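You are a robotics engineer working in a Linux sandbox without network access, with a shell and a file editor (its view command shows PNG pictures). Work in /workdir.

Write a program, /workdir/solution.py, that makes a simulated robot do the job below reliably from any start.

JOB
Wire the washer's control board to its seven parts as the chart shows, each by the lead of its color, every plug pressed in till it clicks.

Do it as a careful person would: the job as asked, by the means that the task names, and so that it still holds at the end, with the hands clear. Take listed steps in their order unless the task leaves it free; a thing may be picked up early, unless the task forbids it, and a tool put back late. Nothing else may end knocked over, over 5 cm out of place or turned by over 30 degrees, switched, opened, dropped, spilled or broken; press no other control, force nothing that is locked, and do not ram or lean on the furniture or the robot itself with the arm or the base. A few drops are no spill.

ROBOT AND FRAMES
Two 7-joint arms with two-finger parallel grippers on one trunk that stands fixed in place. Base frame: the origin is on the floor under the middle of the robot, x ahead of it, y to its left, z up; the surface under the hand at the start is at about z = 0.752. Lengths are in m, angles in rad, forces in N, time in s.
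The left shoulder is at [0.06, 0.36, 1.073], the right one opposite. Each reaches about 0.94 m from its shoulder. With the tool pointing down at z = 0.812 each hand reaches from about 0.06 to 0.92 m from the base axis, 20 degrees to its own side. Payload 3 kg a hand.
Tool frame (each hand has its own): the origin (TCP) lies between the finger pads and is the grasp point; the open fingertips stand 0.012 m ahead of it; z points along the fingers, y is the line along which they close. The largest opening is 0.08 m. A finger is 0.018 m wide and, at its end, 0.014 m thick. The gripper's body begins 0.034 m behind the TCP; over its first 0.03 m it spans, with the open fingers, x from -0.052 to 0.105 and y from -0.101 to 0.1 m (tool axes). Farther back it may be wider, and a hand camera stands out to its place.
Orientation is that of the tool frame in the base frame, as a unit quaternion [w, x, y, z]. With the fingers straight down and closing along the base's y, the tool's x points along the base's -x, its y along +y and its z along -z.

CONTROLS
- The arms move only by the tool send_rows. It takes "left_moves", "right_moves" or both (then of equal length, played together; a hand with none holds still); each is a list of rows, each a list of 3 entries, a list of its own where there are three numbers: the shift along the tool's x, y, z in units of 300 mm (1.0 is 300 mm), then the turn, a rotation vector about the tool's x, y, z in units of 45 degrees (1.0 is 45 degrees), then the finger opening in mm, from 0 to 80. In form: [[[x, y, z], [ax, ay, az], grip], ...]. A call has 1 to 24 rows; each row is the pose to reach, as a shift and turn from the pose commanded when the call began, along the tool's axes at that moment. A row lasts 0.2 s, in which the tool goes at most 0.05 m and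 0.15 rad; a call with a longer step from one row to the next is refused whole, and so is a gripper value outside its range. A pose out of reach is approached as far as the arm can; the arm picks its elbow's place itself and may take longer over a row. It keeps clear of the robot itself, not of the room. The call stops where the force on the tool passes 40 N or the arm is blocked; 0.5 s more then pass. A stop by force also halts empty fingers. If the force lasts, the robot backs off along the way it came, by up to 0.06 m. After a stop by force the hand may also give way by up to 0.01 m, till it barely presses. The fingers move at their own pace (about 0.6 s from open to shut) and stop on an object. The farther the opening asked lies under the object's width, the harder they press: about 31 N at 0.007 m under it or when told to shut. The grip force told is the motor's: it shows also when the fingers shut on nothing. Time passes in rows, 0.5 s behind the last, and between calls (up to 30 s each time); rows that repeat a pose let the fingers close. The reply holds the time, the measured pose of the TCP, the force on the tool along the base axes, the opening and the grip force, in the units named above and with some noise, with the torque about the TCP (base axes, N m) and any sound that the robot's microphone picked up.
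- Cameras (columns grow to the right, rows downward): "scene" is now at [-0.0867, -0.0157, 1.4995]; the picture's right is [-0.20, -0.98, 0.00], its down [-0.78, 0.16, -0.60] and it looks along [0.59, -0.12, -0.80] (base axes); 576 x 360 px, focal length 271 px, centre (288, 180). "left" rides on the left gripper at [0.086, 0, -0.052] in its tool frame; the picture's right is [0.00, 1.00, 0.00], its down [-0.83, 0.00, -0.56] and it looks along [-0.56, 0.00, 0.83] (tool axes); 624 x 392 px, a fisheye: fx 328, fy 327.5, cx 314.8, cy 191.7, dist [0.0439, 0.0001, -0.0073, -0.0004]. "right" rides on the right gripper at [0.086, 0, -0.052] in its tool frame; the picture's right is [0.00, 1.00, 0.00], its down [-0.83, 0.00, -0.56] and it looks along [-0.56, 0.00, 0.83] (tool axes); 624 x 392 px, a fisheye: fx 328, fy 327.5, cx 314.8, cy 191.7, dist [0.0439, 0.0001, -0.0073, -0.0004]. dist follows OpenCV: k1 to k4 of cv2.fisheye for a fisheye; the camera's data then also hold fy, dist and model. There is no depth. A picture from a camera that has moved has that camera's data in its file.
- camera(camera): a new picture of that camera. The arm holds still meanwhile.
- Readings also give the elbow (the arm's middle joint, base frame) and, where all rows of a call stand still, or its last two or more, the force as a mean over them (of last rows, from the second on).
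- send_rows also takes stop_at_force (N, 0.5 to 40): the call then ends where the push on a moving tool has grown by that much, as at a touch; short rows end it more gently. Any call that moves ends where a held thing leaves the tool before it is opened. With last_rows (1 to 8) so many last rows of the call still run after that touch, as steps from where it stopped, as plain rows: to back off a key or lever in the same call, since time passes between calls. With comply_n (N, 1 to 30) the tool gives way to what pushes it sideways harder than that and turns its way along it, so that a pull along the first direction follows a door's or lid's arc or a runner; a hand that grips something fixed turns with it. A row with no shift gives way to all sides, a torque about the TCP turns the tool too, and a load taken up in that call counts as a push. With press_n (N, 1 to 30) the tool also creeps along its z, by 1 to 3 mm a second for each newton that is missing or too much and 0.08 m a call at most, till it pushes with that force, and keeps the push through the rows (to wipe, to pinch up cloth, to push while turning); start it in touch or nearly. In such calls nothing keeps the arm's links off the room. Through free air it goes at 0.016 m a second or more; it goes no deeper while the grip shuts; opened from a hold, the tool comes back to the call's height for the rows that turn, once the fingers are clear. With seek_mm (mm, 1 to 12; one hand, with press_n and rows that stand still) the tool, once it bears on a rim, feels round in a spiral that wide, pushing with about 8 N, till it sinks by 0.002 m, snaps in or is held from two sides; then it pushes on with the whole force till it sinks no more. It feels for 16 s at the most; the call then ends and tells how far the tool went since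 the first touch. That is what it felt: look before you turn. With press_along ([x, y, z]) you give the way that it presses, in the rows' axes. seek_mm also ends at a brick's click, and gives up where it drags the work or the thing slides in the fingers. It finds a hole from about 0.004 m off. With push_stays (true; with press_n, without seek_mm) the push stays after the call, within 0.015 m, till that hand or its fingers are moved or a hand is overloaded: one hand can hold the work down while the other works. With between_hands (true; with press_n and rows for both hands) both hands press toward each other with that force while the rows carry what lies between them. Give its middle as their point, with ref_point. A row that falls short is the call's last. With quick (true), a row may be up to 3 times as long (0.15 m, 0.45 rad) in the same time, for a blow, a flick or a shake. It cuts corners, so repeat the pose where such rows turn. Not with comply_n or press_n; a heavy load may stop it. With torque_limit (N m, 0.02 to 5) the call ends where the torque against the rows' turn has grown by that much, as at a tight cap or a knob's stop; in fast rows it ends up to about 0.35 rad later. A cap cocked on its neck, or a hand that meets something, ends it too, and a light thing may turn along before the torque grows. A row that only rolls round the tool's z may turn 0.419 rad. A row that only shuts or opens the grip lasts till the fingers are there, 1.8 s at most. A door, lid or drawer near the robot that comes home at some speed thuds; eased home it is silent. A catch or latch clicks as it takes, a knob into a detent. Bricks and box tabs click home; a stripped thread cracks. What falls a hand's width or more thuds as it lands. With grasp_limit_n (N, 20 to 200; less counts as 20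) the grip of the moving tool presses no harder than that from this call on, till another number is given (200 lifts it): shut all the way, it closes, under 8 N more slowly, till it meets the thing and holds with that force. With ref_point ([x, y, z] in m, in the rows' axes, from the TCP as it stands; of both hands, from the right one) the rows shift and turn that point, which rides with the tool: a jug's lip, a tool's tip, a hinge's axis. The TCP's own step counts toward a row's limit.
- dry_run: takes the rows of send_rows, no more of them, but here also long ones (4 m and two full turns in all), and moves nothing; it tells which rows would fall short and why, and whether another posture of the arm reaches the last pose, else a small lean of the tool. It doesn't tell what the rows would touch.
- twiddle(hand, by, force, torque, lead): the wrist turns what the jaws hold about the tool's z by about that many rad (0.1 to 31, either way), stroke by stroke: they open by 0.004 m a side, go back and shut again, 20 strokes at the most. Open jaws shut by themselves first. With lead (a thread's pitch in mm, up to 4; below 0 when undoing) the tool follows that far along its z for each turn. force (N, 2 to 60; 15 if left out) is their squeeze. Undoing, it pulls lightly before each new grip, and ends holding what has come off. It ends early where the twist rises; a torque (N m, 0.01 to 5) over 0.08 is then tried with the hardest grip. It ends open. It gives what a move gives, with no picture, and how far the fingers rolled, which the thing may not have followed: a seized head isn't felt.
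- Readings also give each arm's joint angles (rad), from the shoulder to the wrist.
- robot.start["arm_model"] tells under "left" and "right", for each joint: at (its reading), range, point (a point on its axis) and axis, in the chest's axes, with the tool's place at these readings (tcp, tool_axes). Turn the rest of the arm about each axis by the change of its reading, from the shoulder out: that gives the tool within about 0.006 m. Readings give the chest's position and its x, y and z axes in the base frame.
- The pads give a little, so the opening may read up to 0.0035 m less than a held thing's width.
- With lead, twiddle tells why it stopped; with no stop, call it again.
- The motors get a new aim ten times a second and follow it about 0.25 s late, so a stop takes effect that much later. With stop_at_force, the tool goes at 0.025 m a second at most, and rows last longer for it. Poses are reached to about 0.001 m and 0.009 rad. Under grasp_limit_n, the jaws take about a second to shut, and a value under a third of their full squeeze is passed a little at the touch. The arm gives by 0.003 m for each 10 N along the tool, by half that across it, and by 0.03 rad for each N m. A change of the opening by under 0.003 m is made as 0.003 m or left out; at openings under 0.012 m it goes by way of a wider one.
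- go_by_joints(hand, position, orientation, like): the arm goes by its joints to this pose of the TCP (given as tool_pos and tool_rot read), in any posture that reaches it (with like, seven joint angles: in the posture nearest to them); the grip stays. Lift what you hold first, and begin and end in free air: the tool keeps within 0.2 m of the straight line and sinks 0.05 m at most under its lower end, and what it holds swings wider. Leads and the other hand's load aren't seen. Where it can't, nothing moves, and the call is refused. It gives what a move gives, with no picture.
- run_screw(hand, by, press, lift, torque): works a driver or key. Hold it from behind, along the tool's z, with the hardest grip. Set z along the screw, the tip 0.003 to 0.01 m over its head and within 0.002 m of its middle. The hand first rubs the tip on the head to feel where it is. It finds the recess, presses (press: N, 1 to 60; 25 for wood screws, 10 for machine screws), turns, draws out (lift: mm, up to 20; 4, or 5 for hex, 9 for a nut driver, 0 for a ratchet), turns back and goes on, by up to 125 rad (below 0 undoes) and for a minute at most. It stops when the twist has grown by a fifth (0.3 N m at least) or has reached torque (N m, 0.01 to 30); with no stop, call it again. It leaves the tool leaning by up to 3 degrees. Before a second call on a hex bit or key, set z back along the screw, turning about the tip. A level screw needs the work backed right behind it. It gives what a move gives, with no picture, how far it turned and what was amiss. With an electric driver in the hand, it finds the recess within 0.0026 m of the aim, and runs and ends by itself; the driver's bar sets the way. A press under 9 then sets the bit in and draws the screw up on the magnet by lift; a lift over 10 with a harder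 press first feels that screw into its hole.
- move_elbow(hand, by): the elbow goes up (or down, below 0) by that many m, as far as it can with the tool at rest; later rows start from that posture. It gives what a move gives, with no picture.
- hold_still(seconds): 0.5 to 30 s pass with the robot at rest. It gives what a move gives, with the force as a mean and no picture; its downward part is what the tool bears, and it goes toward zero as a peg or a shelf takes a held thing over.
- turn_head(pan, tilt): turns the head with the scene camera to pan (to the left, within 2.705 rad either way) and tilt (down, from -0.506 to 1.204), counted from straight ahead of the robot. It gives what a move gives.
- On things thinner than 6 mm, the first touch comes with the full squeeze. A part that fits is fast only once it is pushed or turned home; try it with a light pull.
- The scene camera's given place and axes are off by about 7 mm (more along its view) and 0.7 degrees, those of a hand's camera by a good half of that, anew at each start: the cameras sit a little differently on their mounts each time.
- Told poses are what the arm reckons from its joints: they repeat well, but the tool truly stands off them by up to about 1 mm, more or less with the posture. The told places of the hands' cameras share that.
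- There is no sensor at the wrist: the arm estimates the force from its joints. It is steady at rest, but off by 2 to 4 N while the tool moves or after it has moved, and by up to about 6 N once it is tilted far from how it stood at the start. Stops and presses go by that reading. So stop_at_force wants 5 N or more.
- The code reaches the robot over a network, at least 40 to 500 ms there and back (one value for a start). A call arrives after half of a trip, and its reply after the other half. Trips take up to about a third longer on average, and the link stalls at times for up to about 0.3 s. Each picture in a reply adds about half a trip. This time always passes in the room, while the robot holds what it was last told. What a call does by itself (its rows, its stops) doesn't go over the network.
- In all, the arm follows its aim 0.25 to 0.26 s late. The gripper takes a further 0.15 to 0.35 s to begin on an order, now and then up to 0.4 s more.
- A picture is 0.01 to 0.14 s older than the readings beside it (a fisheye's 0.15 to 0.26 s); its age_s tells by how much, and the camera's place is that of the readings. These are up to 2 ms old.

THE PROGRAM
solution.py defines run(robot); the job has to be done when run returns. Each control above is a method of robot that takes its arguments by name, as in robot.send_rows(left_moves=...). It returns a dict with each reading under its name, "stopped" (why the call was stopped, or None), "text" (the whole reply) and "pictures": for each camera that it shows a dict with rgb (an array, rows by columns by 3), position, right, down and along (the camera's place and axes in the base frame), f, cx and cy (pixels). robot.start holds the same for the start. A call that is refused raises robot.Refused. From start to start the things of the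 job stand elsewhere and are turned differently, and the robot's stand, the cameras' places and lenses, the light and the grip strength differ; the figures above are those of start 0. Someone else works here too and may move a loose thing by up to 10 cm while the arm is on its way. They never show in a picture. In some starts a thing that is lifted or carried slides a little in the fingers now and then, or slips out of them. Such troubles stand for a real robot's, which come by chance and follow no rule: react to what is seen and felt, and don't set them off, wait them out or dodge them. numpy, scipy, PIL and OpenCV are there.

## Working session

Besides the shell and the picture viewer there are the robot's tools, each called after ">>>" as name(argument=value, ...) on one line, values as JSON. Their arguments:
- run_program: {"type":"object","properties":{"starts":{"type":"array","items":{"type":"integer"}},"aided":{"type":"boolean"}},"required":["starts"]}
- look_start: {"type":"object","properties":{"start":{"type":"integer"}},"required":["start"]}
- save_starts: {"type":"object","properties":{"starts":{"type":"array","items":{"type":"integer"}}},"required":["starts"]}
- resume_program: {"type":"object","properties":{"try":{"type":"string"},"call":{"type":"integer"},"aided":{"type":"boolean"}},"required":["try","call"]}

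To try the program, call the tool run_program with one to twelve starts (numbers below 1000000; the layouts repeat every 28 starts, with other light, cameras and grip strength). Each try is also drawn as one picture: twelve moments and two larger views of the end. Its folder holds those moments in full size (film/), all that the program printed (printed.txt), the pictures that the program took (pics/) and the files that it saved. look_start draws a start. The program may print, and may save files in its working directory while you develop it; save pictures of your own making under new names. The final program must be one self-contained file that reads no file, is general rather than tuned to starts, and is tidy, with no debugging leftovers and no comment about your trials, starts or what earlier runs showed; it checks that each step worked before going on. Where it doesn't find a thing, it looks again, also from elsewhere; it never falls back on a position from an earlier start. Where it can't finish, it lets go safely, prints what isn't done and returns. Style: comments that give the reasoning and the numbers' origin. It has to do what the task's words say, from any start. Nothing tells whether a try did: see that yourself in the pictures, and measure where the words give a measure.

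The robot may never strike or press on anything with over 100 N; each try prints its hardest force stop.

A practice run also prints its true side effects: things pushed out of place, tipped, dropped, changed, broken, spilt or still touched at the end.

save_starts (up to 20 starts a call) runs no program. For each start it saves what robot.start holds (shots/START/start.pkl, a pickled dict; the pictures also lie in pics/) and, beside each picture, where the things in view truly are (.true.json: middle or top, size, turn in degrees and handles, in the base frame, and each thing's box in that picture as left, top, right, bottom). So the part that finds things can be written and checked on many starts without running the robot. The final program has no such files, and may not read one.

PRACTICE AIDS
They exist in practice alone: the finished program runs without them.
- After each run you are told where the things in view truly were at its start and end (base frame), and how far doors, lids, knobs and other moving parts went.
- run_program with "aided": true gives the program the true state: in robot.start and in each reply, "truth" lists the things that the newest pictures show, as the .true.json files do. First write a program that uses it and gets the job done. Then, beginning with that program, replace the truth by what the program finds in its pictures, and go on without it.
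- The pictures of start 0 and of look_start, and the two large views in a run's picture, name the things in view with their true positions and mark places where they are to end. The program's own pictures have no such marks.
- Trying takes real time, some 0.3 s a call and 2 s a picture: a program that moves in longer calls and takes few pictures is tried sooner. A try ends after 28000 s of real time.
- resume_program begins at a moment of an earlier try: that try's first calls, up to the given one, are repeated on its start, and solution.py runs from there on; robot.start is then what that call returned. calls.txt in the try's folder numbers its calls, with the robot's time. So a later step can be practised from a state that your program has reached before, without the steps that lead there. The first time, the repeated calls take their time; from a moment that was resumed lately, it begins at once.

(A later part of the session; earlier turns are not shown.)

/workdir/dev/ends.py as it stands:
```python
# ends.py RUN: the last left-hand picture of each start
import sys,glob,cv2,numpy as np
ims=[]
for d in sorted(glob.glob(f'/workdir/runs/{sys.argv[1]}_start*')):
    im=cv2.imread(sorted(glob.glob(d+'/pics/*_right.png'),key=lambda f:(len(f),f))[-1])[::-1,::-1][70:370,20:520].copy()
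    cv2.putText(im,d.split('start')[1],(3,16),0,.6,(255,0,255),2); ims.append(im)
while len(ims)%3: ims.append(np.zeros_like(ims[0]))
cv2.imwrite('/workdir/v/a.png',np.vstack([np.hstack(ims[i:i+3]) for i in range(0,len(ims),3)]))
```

>>> run_program(starts=[7006,7008,7009,7010,7011,7013,7014,7015,7019,7022,7023])

```text
start 7006: the program ran to its end; ended at 1328 s after 778 calls; force stops 0; side effects: none; picture: runs/047_start7006/film.png
truly, at the start (base frame, m): yellow lead middle [0.567, 0.379, 0.743]; yellow plug middle [0.535, 0.28, 0.748], turned -96.0 degrees; yellow plug middle [0.577, 0.276, 0.748], turned -94.0 degrees; red lead middle [0.506, -0.414, 0.743]; red plug middle [0.487, -0.312, 0.748], turned -94.0 degrees; red plug middle [0.529, -0.313, 0.748], turned -95.0 degrees; purple lead middle [0.362, -0.315, 0.743]; purple plug middle [0.341, -0.213, 0.748], turned -90.0 degrees; purple plug middle [0.383, -0.213, 0.748], turned -87.0 degrees; blue lead middle [0.365, 0.4, 0.743]; blue plug middle [0.359, 0.296, 0.748], turned -84.0 degrees; blue plug middle [0.401, 0.302, 0.748], turned -81.0 degrees; green lead middle [0.737, 0.364, 0.743]; green plug middle [0.711, 0.264, 0.748], turned -92.0 degrees; green plug middle [0.753, 0.262, 0.748], turned -96.0 degrees; orange lead middle [0.48, 0.393, 0.743]
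truly, at the end (base frame, m): yellow lead middle [0.548, 0.108, 0.807]; yellow plug middle [0.61, 0.186, 0.804], turned 1.0 degrees; yellow plug middle [0.455, 0.084, 0.784], turned -180.0 degrees; red lead middle [0.551, 0.051, 0.826]; red plug middle [0.455, 0.042, 0.784], turned 0.0 degrees; red plug middle [0.61, 0.124, 0.804], turned -180.0 degrees; purple lead middle [0.527, 0.059, 0.81]; purple plug middle [0.455, 0.126, 0.784], turned 0.0 degrees; purple plug middle [0.61, 0.062, 0.804], turned -179.0 degrees; blue lead middle [0.526, 0.012, 0.81]; blue plug middle [0.455, -0.042, 0.784], turned -180.0 degrees; blue plug middle [0.61, 0.0, 0.804], turned 0.0 degrees; green lead middle [0.526, -0.062, 0.802]; green plug middle [0.455, -0.126, 0.784], turned -180.0 degrees; green plug middle [0.61, -0.062, 0.804], turned 0.0 degrees; orange lead middle [0.551, -0.041, 0.81]
All seven leads are plugged in.
Steps that failed on the way: 0. Plugs that slipped from the fingers: 0. Bumps and snags: 0.

start 7008: the program ran to its end; ended at 1735 s after 950 calls; force stops 1, the hardest at 40 N; side effects: none; picture: runs/047_start7008/film.png
truly, at the start (base frame, m): yellow lead middle [0.61, 0.352, 0.743]; yellow plug middle [0.634, 0.251, 0.748], turned -64.0 degrees; yellow plug middle [0.672, 0.269, 0.748], turned -62.0 degrees; red lead middle [0.634, -0.455, 0.743]; red plug middle [0.597, -0.358, 0.748], turned -83.0 degrees; red plug middle [0.638, -0.351, 0.748], turned -84.0 degrees; purple lead middle [0.561, -0.454, 0.743]; purple plug middle [0.504, -0.367, 0.748], turned -69.0 degrees; purple plug middle [0.543, -0.352, 0.748], turned -65.0 degrees; blue lead middle [0.458, 0.268, 0.743]; blue plug middle [0.441, 0.166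, 0.748], turned -91.0 degrees; blue plug middle [0.483, 0.167, 0.748], turned -87.0 degrees; green lead middle [0.83, 0.32, 0.743]; green plug middle [0.768, 0.236, 0.748], turned -113.0 degrees; green plug middle [0.807, 0.218, 0.748], turned -117.0 degrees; orange lead middle [0.515, 0.319, 0.743]
truly, at the end (base frame, m): yellow lead middle [0.617, 0.112, 0.809]; yellow plug middle [0.555, 0.034, 0.784], turned 180.0 degrees; yellow plug middle [0.71, 0.136, 0.804], turned 0.0 degrees; red lead middle [0.615, 0.065, 0.825]; red plug middle [0.71, 0.074, 0.804], turned 180.0 degrees; red plug middle [0.555, -0.008, 0.784], turned 0.0 degrees; purple lead middle [0.627, 0.014, 0.804]; purple plug middle [0.555, 0.076, 0.784], turned 0.0 degrees; purple plug middle [0.71, 0.012, 0.804], turned -180.0 degrees; blue lead middle [0.631, -0.041, 0.8]; blue plug middle [0.555, -0.092, 0.784], turned -180.0 degrees; blue plug middle [0.71, -0.05, 0.804], turned 0.0 degrees; green lead middle [0.629, -0.118, 0.801]; green plug middle [0.555, -0.176, 0.784], turned -180.0 degrees; green plug middle [0.71, -0.112, 0.804], turned 0.0 degrees; orange lead middle [0.613, -0.135, 0.819]
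All seven leads are plugged in.
Steps that failed on the way: 1. Plugs that slipped from the fingers: 0. Bumps and snags: 1.

start 7009: the program ran to its end; ended at 1604 s after 880 calls; force stops 0; side effects: none; picture: runs/047_start7009/film.png
truly, at the start (base frame, m): yellow lead middle [0.642, 0.315, 0.743]; yellow plug middle [0.595, 0.222, 0.748], turned -105.0 degrees; yellow plug middle [0.635, 0.211, 0.748], turned -103.0 degrees; red lead middle [0.569, -0.49, 0.743]; red plug middle [0.56, -0.386, 0.748], turned -99.0 degrees; red plug middle [0.602, -0.391, 0.748], turned -100.0 degrees; purple lead middle [0.459, -0.424, 0.743]; purple plug middle [0.399, -0.339, 0.748], turned -66.0 degrees; purple plug middle [0.437, -0.322, 0.748], turned -63.0 degrees; blue lead middle [0.391, 0.287, 0.743]; blue plug middle [0.399, 0.184, 0.748], turned -77.0 degrees; blue plug middle [0.439, 0.195, 0.748], turned -74.0 degrees; green lead middle [0.721, 0.315, 0.743]; green plug middle [0.699, 0.214, 0.748], turned -89.0 degrees; green plug middle [0.741, 0.213, 0.748], turned -93.0 degrees; orange lead middle [0.507, 0.319, 0.743]
truly, at the end (base frame, m): yellow lead middle [0.599, 0.007, 0.808]; yellow plug middle [0.66, 0.086, 0.804], turned 1.0 degrees; yellow plug middle [0.505, -0.016, 0.784], turned -180.0 degrees; red lead middle [0.564, 0.015, 0.823]; red plug middle [0.66, 0.024, 0.804], turned 180.0 degrees; red plug middle [0.505, -0.058, 0.784], turned 0.0 degrees; purple lead middle [0.594, 0.035, 0.831]; purple plug middle [0.66, -0.038, 0.804], turned 180.0 degrees; purple plug middle [0.505, 0.026, 0.784], turned 0.0 degrees; blue lead middle [0.579, -0.087, 0.807]; blue plug middle [0.505, -0.142, 0.784],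 turned 180.0 degrees; blue plug middle [0.66, -0.1, 0.804], turned 0.0 degrees; green lead middle [0.598, -0.231, 0.822]; green plug middle [0.66, -0.162, 0.804], turned 0.0 degrees; green plug middle [0.505, -0.226, 0.784], turned -180.0 degrees; orange lead middle [0.598, -0.144, 0.803]
All seven leads are plugged in.
Steps that failed on the way: 5. Plugs that slipped from the fingers: 2. Bumps and snags: 0.

start 7010: the program ran to its end; ended at 1361 s after 771 calls; force stops 0; side effects: none; picture: runs/047_start7010/film.png
truly, at the start (base frame, m): yellow lead middle [0.54, 0.411, 0.743]; yellow plug middle [0.482, 0.325, 0.748], turned -112.0 degrees; yellow plug middle [0.52, 0.309, 0.748], turned -110.0 degrees; red lead middle [0.445, -0.374, 0.744]; red plug middle [0.446, -0.269, 0.748], turned 146.0 degrees; red plug middle [0.486, -0.28, 0.748], turned -145.0 degrees; purple lead middle [0.428, -0.411, 0.744]; purple plug middle [0.359, -0.332, 0.748], turned -27.0 degrees; purple plug middle [0.397, -0.313, 0.748], turned -36.0 degrees; blue lead middle [0.351, 0.321, 0.743]; blue plug middle [0.296, 0.232, 0.748], turned -113.0 degrees; blue plug middle [0.336, 0.218, 0.748], turned -106.0 degrees; green lead middle [0.656, 0.38, 0.743]; green plug middle [0.609, 0.287, 0.748], turned -104.0 degrees; green plug middle [0.65, 0.276, 0.748], turned -108.0 degrees; orange lead middle [0.392, 0.386, 0.744]
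truly, at the end (base frame, m): yellow lead middle [0.502, 0.105, 0.814]; yellow plug middle [0.56, 0.186, 0.804], turned 0.0 degrees; yellow plug middle [0.405, 0.084, 0.784], turned -180.0 degrees; red lead middle [0.501, 0.051, 0.817]; red plug middle [0.405, 0.042, 0.784], turned 0.0 degrees; red plug middle [0.56, 0.124, 0.804], turned -180.0 degrees; purple lead middle [0.498, 0.133, 0.83]; purple plug middle [0.56, 0.062, 0.804], turned 179.0 degrees; purple plug middle [0.405, 0.126, 0.785], turned 0.0 degrees; blue lead middle [0.491, -0.058, 0.808]; blue plug middle [0.56, 0.0, 0.804], turned 0.0 degrees; blue plug middle [0.405, -0.042, 0.784], turned 180.0 degrees; green lead middle [0.48, -0.07, 0.798]; green plug middle [0.405, -0.126, 0.784], turned -180.0 degrees; green plug middle [0.56, -0.062, 0.804], turned 0.0 degrees; orange lead middle [0.466, -0.084, 0.813]
All seven leads are plugged in.
Steps that failed on the way: 0. Plugs that slipped from the fingers: 0. Bumps and snags: 0.

start 7011: the program ran to its end; ended at 1410 s after 836 calls; force stops 0; side effects: none; picture: runs/047_start7011/film.png
truly, at the start (base frame, m): yellow lead middle [0.659, 0.273, 0.743]; yellow plug middle [0.652, 0.17, 0.748], turned -81.0 degrees; yellow plug middle [0.694, 0.176, 0.748], turned -79.0 degrees; red lead middle [0.687, -0.462, 0.744]; red plug middle [0.609, -0.39, 0.748], turned -115.0 degrees; red plug middle [0.646, -0.368, 0.748], turned -140.0 degrees; purple lead middle [0.467, -0.406, 0.743]; purple plug middle [0.439, -0.306, 0.748], turned -86.0 degrees; purple plug middle [0.481, -0.303, 0.748], turned -83.0 degrees; blue lead middle [0.487, 0.326, 0.743]; blue plug middle [0.48, 0.222, 0.748], turned -84.0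 degrees; blue plug middle [0.522, 0.228, 0.748], turned -81.0 degrees; green lead middle [0.749, 0.272, 0.743]; green plug middle [0.728, 0.17, 0.748], turned -88.0 degrees; green plug middle [0.77, 0.17, 0.748], turned -93.0 degrees; orange lead middle [0.468, 0.194, 0.743]
truly, at the end (base frame, m): yellow lead middle [0.651, 0.005, 0.815]; yellow plug middle [0.71, 0.086, 0.804], turned 1.0 degrees; yellow plug middle [0.555, -0.016, 0.784], turned -180.0 degrees; red lead middle [0.628, -0.015, 0.865]; red plug middle [0.71, 0.024, 0.804], turned -180.0 degrees; red plug middle [0.555, -0.058, 0.784], turned 0.0 degrees; purple lead middle [0.645, 0.027, 0.806]; purple plug middle [0.71, -0.038, 0.804], turned 180.0 degrees; purple plug middle [0.555, 0.026, 0.784], turned 0.0 degrees; blue lead middle [0.644, -0.162, 0.825]; blue plug middle [0.71, -0.1, 0.804], turned 0.0 degrees; blue plug middle [0.555, -0.142, 0.784], turned 180.0 degrees; green lead middle [0.631, -0.166, 0.803]; green plug middle [0.555, -0.226, 0.784], turned -179.0 degrees; green plug middle [0.71, -0.162, 0.804], turned 0.0 degrees; orange lead middle [0.651, -0.136, 0.821]
All seven leads are plugged in.
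Steps that failed on the way: 2. Plugs that slipped from the fingers: 2. Bumps and snags: 0.

start 7013: the program ran to its end; ended at 2348 s after 1345 calls; force stops 2, the hardest at 40 N; side effects: none; picture: runs/047_start7013/film.png
truly, at the start (base frame, m): yellow lead middle [0.614, 0.312, 0.744]; yellow plug middle [0.586, 0.222, 0.748], turned -103.0 degrees; yellow plug middle [0.622, 0.201, 0.748], turned -89.0 degrees; red lead middle [0.567, -0.503, 0.743]; red plug middle [0.53, -0.407, 0.748], turned -78.0 degrees; red plug middle [0.57, -0.399, 0.748], turned -95.0 degrees; purple lead middle [0.4, -0.421, 0.743]; purple plug middle [0.39, -0.317, 0.748], turned -96.0 degrees; purple plug middle [0.432, -0.322, 0.748], turned -93.0 degrees; blue lead middle [0.441, 0.297, 0.744]; blue plug middle [0.397, 0.201, 0.748], turned -120.0 degrees; blue plug middle [0.442, 0.195, 0.748], turned -104.0 degrees; green lead middle [0.644, 0.309, 0.745]; green plug middle [0.677, 0.204, 0.748], turned -165.0 degrees; green plug middle [0.706, 0.236, 0.748], turned -73.0 degrees; orange lead middle [0.445, 0.208, 0.743]
truly, at the end (base frame, m): yellow lead middle [0.573, 0.056, 0.8]; yellow plug middle [0.66, 0.086, 0.804], turned -180.0 degrees; yellow plug middle [0.505, -0.016, 0.784], turned 0.0 degrees; red lead middle [0.568, 0.016, 0.816]; red plug middle [0.66, 0.024, 0.804], turned 180.0 degrees; red plug middle [0.505, -0.058, 0.784], turned 1.0 degrees; purple lead middle [0.594, 0.034, 0.824]; purple plug middle [0.66, -0.038, 0.804], turned -180.0 degrees; purple plug middle [0.505, 0.026, 0.784], turned 0.0 degrees; blue lead middle [0.595, -0.159, 0.811]; blue plug middle [0.66, -0.1, 0.804], turned 0.0 degrees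; blue plug middle [0.505, -0.142, 0.784], turned 180.0 degrees; green lead middle [0.59, -0.217, 0.797]; green plug middle [0.66, -0.162, 0.804], turned 0.0 degrees; green plug middle [0.505, -0.226, 0.784], turned 180.0 degrees; orange lead middle [0.605, -0.135, 0.83]
All seven leads are plugged in.
Steps that failed on the way: 14. Plugs that slipped from the fingers: 2. Bumps and snags: 2.

start 7014: the program ran to its end; ended at 1461 s after 769 calls; force stops 0; side effects: none; picture: runs/047_start7014/film.png
truly, at the start (base frame, m): yellow lead middle [0.531, 0.287, 0.743]; yellow plug middle [0.498, 0.193, 0.748], turned -107.0 degrees; yellow plug middle [0.538, 0.181, 0.748], turned -157.0 degrees; red lead middle [0.452, -0.521, 0.746]; red plug middle [0.406, -0.427, 0.748], turned -81.0 degrees; red plug middle [0.474, -0.414, 0.748], turned -88.0 degrees; purple lead middle [0.399, -0.508, 0.743]; purple plug middle [0.345, -0.419, 0.748], turned -68.0 degrees; purple plug middle [0.385, -0.405, 0.748], turned -19.0 degrees; blue lead middle [0.31, 0.303, 0.743]; blue plug middle [0.304, 0.2, 0.748], turned -84.0 degrees; blue plug middle [0.346, 0.206, 0.748], turned -81.0 degrees; green lead middle [0.615, 0.325, 0.743]; green plug middle [0.557, 0.239, 0.748], turned -68.0 degrees; green plug middle [0.595, 0.223, 0.748], turned -116.0 degrees; orange lead middle [0.409, 0.267, 0.743]
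truly, at the end (base frame, m): yellow lead middle [0.501, 0.009, 0.811]; yellow plug middle [0.56, 0.086, 0.804], turned 1.0 degrees; yellow plug middle [0.405, -0.016, 0.784], turned 180.0 degrees; red lead middle [0.465, 0.015, 0.829]; red plug middle [0.56, 0.024, 0.804], turned 179.0 degrees; red plug middle [0.405, -0.058, 0.784], turned 0.0 degrees; purple lead middle [0.47, -0.042, 0.824]; purple plug middle [0.405, 0.026, 0.784], turned 0.0 degrees; purple plug middle [0.56, -0.038, 0.804], turned -180.0 degrees; blue lead middle [0.495, -0.16, 0.821]; blue plug middle [0.56, -0.1, 0.804], turned 0.0 degrees; blue plug middle [0.405, -0.142, 0.784], turned -180.0 degrees; green lead middle [0.477, -0.163, 0.802]; green plug middle [0.405, -0.226, 0.784], turned -180.0 degrees; green plug middle [0.56, -0.162, 0.804], turned 0.0 degrees; orange lead middle [0.503, -0.14, 0.808]
All seven leads are plugged in.
Steps that failed on the way: 0. Plugs that slipped from the fingers: 0. Bumps and snags: 0.

start 7015: the program ran to its end; ended at 1333 s after 739 calls; force stops 0; side effects: none; picture: runs/047_start7015/film.png
truly, at the start (base frame, m): yellow lead middle [0.669, 0.339, 0.743]; yellow plug middle [0.636, 0.241, 0.748], turned -96.0 degrees; yellow plug middle [0.678, 0.236, 0.748], turned -94.0 degrees; red lead middle [0.647, -0.416, 0.743]; red plug middle [0.581, -0.336, 0.748], turned -64.0 degrees; red plug middle [0.618, -0.316, 0.748], turned -66.0 degrees; purple lead middle [0.51, -0.425, 0.743]; purple plug middle [0.484, -0.324, 0.748], turned -87.0 degrees; purple plug middle [0.526, -0.322, 0.748], turned -84.0 degrees; blue lead middle [0.467, 0.358, 0.743]; blue plug middle [0.491, 0.257, 0.748], turned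 -67.0 degrees; blue plug middle [0.529, 0.275, 0.748], turned -123.0 degrees; green lead middle [0.731, 0.371, 0.743]; green plug middle [0.727, 0.267, 0.748], turned -80.0 degrees; green plug middle [0.768, 0.274, 0.748], turned -84.0 degrees; orange lead middle [0.56, 0.322, 0.743]
truly, at the end (base frame, m): yellow lead middle [0.65, 0.057, 0.811]; yellow plug middle [0.71, 0.136, 0.804], turned 0.0 degrees; yellow plug middle [0.555, 0.034, 0.784], turned -180.0 degrees; red lead middle [0.614, 0.065, 0.825]; red plug middle [0.71, 0.074, 0.804], turned -180.0 degrees; red plug middle [0.555, -0.008, 0.784], turned 0.0 degrees; purple lead middle [0.645, 0.081, 0.837]; purple plug middle [0.71, 0.012, 0.804], turned 180.0 degrees; purple plug middle [0.555, 0.076, 0.784], turned 0.0 degrees; blue lead middle [0.629, -0.039, 0.803]; blue plug middle [0.555, -0.092, 0.784], turned -180.0 degrees; blue plug middle [0.71, -0.05, 0.804], turned 0.0 degrees; green lead middle [0.626, -0.112, 0.804]; green plug middle [0.555, -0.176, 0.784], turned -180.0 degrees; green plug middle [0.71, -0.112, 0.804], turned 0.0 degrees; orange lead middle [0.624, -0.125, 0.818]
All seven leads are plugged in.
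Steps that failed on the way: 0. Plugs that slipped from the fingers: 0. Bumps and snags: 0.

start 7019: the program ran to its end; ended at 1499 s after 814 calls; force stops 0; side effects: none; picture: runs/047_start7019/film.png
truly, at the start (base frame, m): yellow lead middle [0.57, 0.269, 0.743]; yellow plug middle [0.582, 0.167, 0.748], turned -71.0 degrees; yellow plug middle [0.622, 0.18, 0.748], turned -69.0 degrees; red lead middle [0.524, -0.481, 0.743]; red plug middle [0.527, -0.377, 0.748], turned -106.0 degrees; red plug middle [0.568, -0.387, 0.748], turned -107.0 degrees; purple lead middle [0.413, -0.44, 0.743]; purple plug middle [0.394, -0.338, 0.748], turned -91.0 degrees; purple plug middle [0.436, -0.339, 0.748], turned -88.0 degrees; blue lead middle [0.43, 0.315, 0.743]; blue plug middle [0.426, 0.211, 0.748], turned -83.0 degrees; blue plug middle [0.467, 0.218, 0.748], turned -58.0 degrees; green lead middle [0.719, 0.279, 0.743]; green plug middle [0.681, 0.182, 0.748], turned -98.0 degrees; green plug middle [0.723, 0.175, 0.748], turned -102.0 degrees; orange lead middle [0.478, 0.265, 0.745]
truly, at the end (base frame, m): yellow lead middle [0.599, 0.008, 0.809]; yellow plug middle [0.66, 0.086, 0.804], turned 0.0 degrees; yellow plug middle [0.505, -0.016, 0.784], turned 180.0 degrees; red lead middle [0.565, 0.016, 0.824]; red plug middle [0.66, 0.024, 0.804], turned 180.0 degrees; red plug middle [0.505, -0.058, 0.784], turned 0.0 degrees; purple lead middle [0.568, -0.041, 0.823]; purple plug middle [0.505, 0.026, 0.784], turned 0.0 degrees; purple plug middle [0.66, -0.038, 0.804], turned -180.0 degrees; blue lead middle [0.594, -0.16, 0.818]; blue plug middle [0.66, -0.1, 0.804], turned 0.0 degrees; blue plug middle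 [0.505, -0.142, 0.784], turned 180.0 degrees; green lead middle [0.575, -0.161, 0.802]; green plug middle [0.505, -0.226, 0.784], turned -180.0 degrees; green plug middle [0.66, -0.162, 0.804], turned 0.0 degrees; orange lead middle [0.574, -0.187, 0.805]
All seven leads are plugged in.
Steps that failed on the way: 2. Plugs that slipped from the fingers: 0. Bumps and snags: 0.

start 7022: the program ran to its end; ended at 1351 s after 766 calls; force stops 0; side effects: none; picture: runs/047_start7022/film.png
truly, at the start (base frame, m): yellow lead middle [0.722, 0.302, 0.743]; yellow plug middle [0.683, 0.206, 0.748], turned -100.0 degrees; yellow plug middle [0.724, 0.199, 0.748], turned -98.0 degrees; red lead middle [0.625, -0.491, 0.743]; red plug middle [0.622, -0.387, 0.748], turned -103.0 degrees; red plug middle [0.664, -0.394, 0.748], turned -104.0 degrees; purple lead middle [0.557, -0.514, 0.743]; purple plug middle [0.542, -0.411, 0.748], turned -94.0 degrees; purple plug middle [0.584, -0.414, 0.748], turned -90.0 degrees; blue lead middle [0.512, 0.309, 0.743]; blue plug middle [0.489, 0.208, 0.748], turned -94.0 degrees; blue plug middle [0.531, 0.207, 0.748], turned -90.0 degrees; green lead middle [0.884, 0.261, 0.743]; green plug middle [0.852, 0.162, 0.748], turned -95.0 degrees; green plug middle [0.894, 0.158, 0.748], turned -99.0 degrees; orange lead middle [0.6, 0.3, 0.743]
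truly, at the end (base frame, m): yellow lead middle [0.699, 0.008, 0.81]; yellow plug middle [0.76, 0.086, 0.804], turned 0.0 degrees; yellow plug middle [0.605, -0.016, 0.784], turned -180.0 degrees; red lead middle [0.666, 0.015, 0.822]; red plug middle [0.76, 0.024, 0.804], turned 180.0 degrees; red plug middle [0.605, -0.058, 0.784], turned 0.0 degrees; purple lead middle [0.67, -0.04, 0.821]; purple plug middle [0.605, 0.026, 0.784], turned 0.0 degrees; purple plug middle [0.76, -0.038, 0.804], turned -180.0 degrees; blue lead middle [0.68, -0.087, 0.805]; blue plug middle [0.605, -0.142, 0.784], turned -180.0 degrees; blue plug middle [0.76, -0.1, 0.804], turned 0.0 degrees; green lead middle [0.676, -0.163, 0.802]; green plug middle [0.605, -0.226, 0.784], turned -180.0 degrees; green plug middle [0.76, -0.162, 0.804], turned 0.0 degrees; orange lead middle [0.699, -0.144, 0.802]
All seven leads are plugged in.
Steps that failed on the way: 0. Plugs that slipped from the fingers: 0. Bumps and snags: 0.

start 7023: the program ran to its end; ended at 1607 s after 811 calls; force stops 0; side effects: none; picture: runs/047_start7023/film.png
truly, at the start (base frame, m): yellow lead middle [0.488, 0.339, 0.745]; yellow plug middle [0.495, 0.24, 0.748], turned -92.0 degrees; yellow plug middle [0.535, 0.243, 0.748], turned 92.0 degrees; red lead middle [0.441, -0.447, 0.743]; red plug middle [0.423, -0.345, 0.748], turned -94.0 degrees; red plug middle [0.465, -0.346, 0.748], turned -95.0 degrees; purple lead middle [0.304, -0.419, 0.743]; purple plug middle [0.306, -0.316, 0.748], turned -103.0 degrees; purple plug middle [0.347, -0.325, 0.748], turned -99.0 degrees; blue lead middle [0.326, 0.231, 0.743]; blue plug middle [0.289, 0.134, 0.748], turned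 -102.0 degrees; blue plug middle [0.33, 0.127, 0.748], turned -99.0 degrees; green lead middle [0.656, 0.319, 0.743]; green plug middle [0.629, 0.219, 0.748], turned -92.0 degrees; green plug middle [0.67, 0.216, 0.748], turned -96.0 degrees; orange lead middle [0.432, 0.342, 0.744]
truly, at the end (base frame, m): yellow lead middle [0.464, 0.113, 0.817]; yellow plug middle [0.405, 0.034, 0.784], turned -180.0 degrees; yellow plug middle [0.56, 0.136, 0.804], turned 0.0 degrees; red lead middle [0.503, 0.007, 0.824]; red plug middle [0.405, -0.008, 0.784], turned 0.0 degrees; red plug middle [0.56, 0.074, 0.804], turned -180.0 degrees; purple lead middle [0.498, 0.082, 0.833]; purple plug middle [0.56, 0.012, 0.804], turned -180.0 degrees; purple plug middle [0.405, 0.076, 0.784], turned 0.0 degrees; blue lead middle [0.478, -0.043, 0.8]; blue plug middle [0.405, -0.092, 0.784], turned -180.0 degrees; blue plug middle [0.56, -0.05, 0.804], turned 0.0 degrees; green lead middle [0.497, -0.181, 0.822]; green plug middle [0.56, -0.112, 0.804], turned 0.0 degrees; green plug middle [0.405, -0.176, 0.784], turned 180.0 degrees; orange lead middle [0.463, -0.135, 0.825]
All seven leads are plugged in.
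Steps that failed on the way: 0. Plugs that slipped from the fingers: 0. Bumps and snags: 0.
```

```bash
cd /workdir && python3 dev/ends.py 047; cmp solution.py keep/solution045.py && echo identical
```

```text
identical
```

View /workdir/v/a.png

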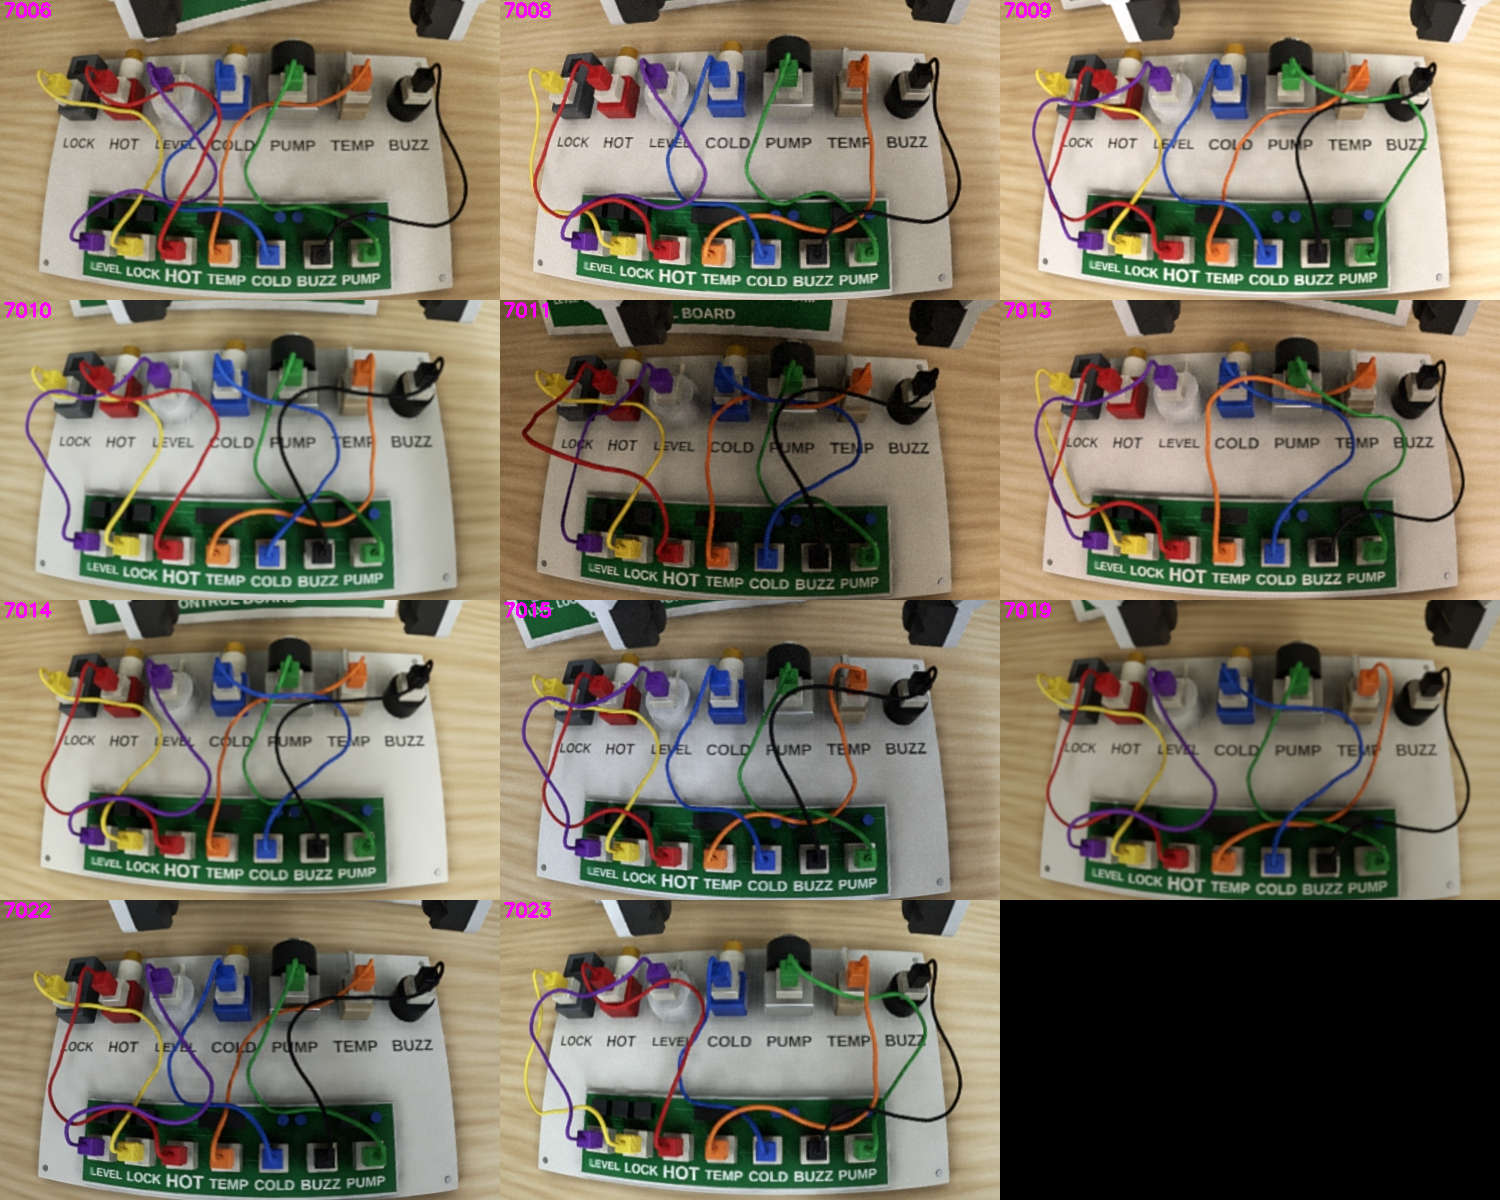

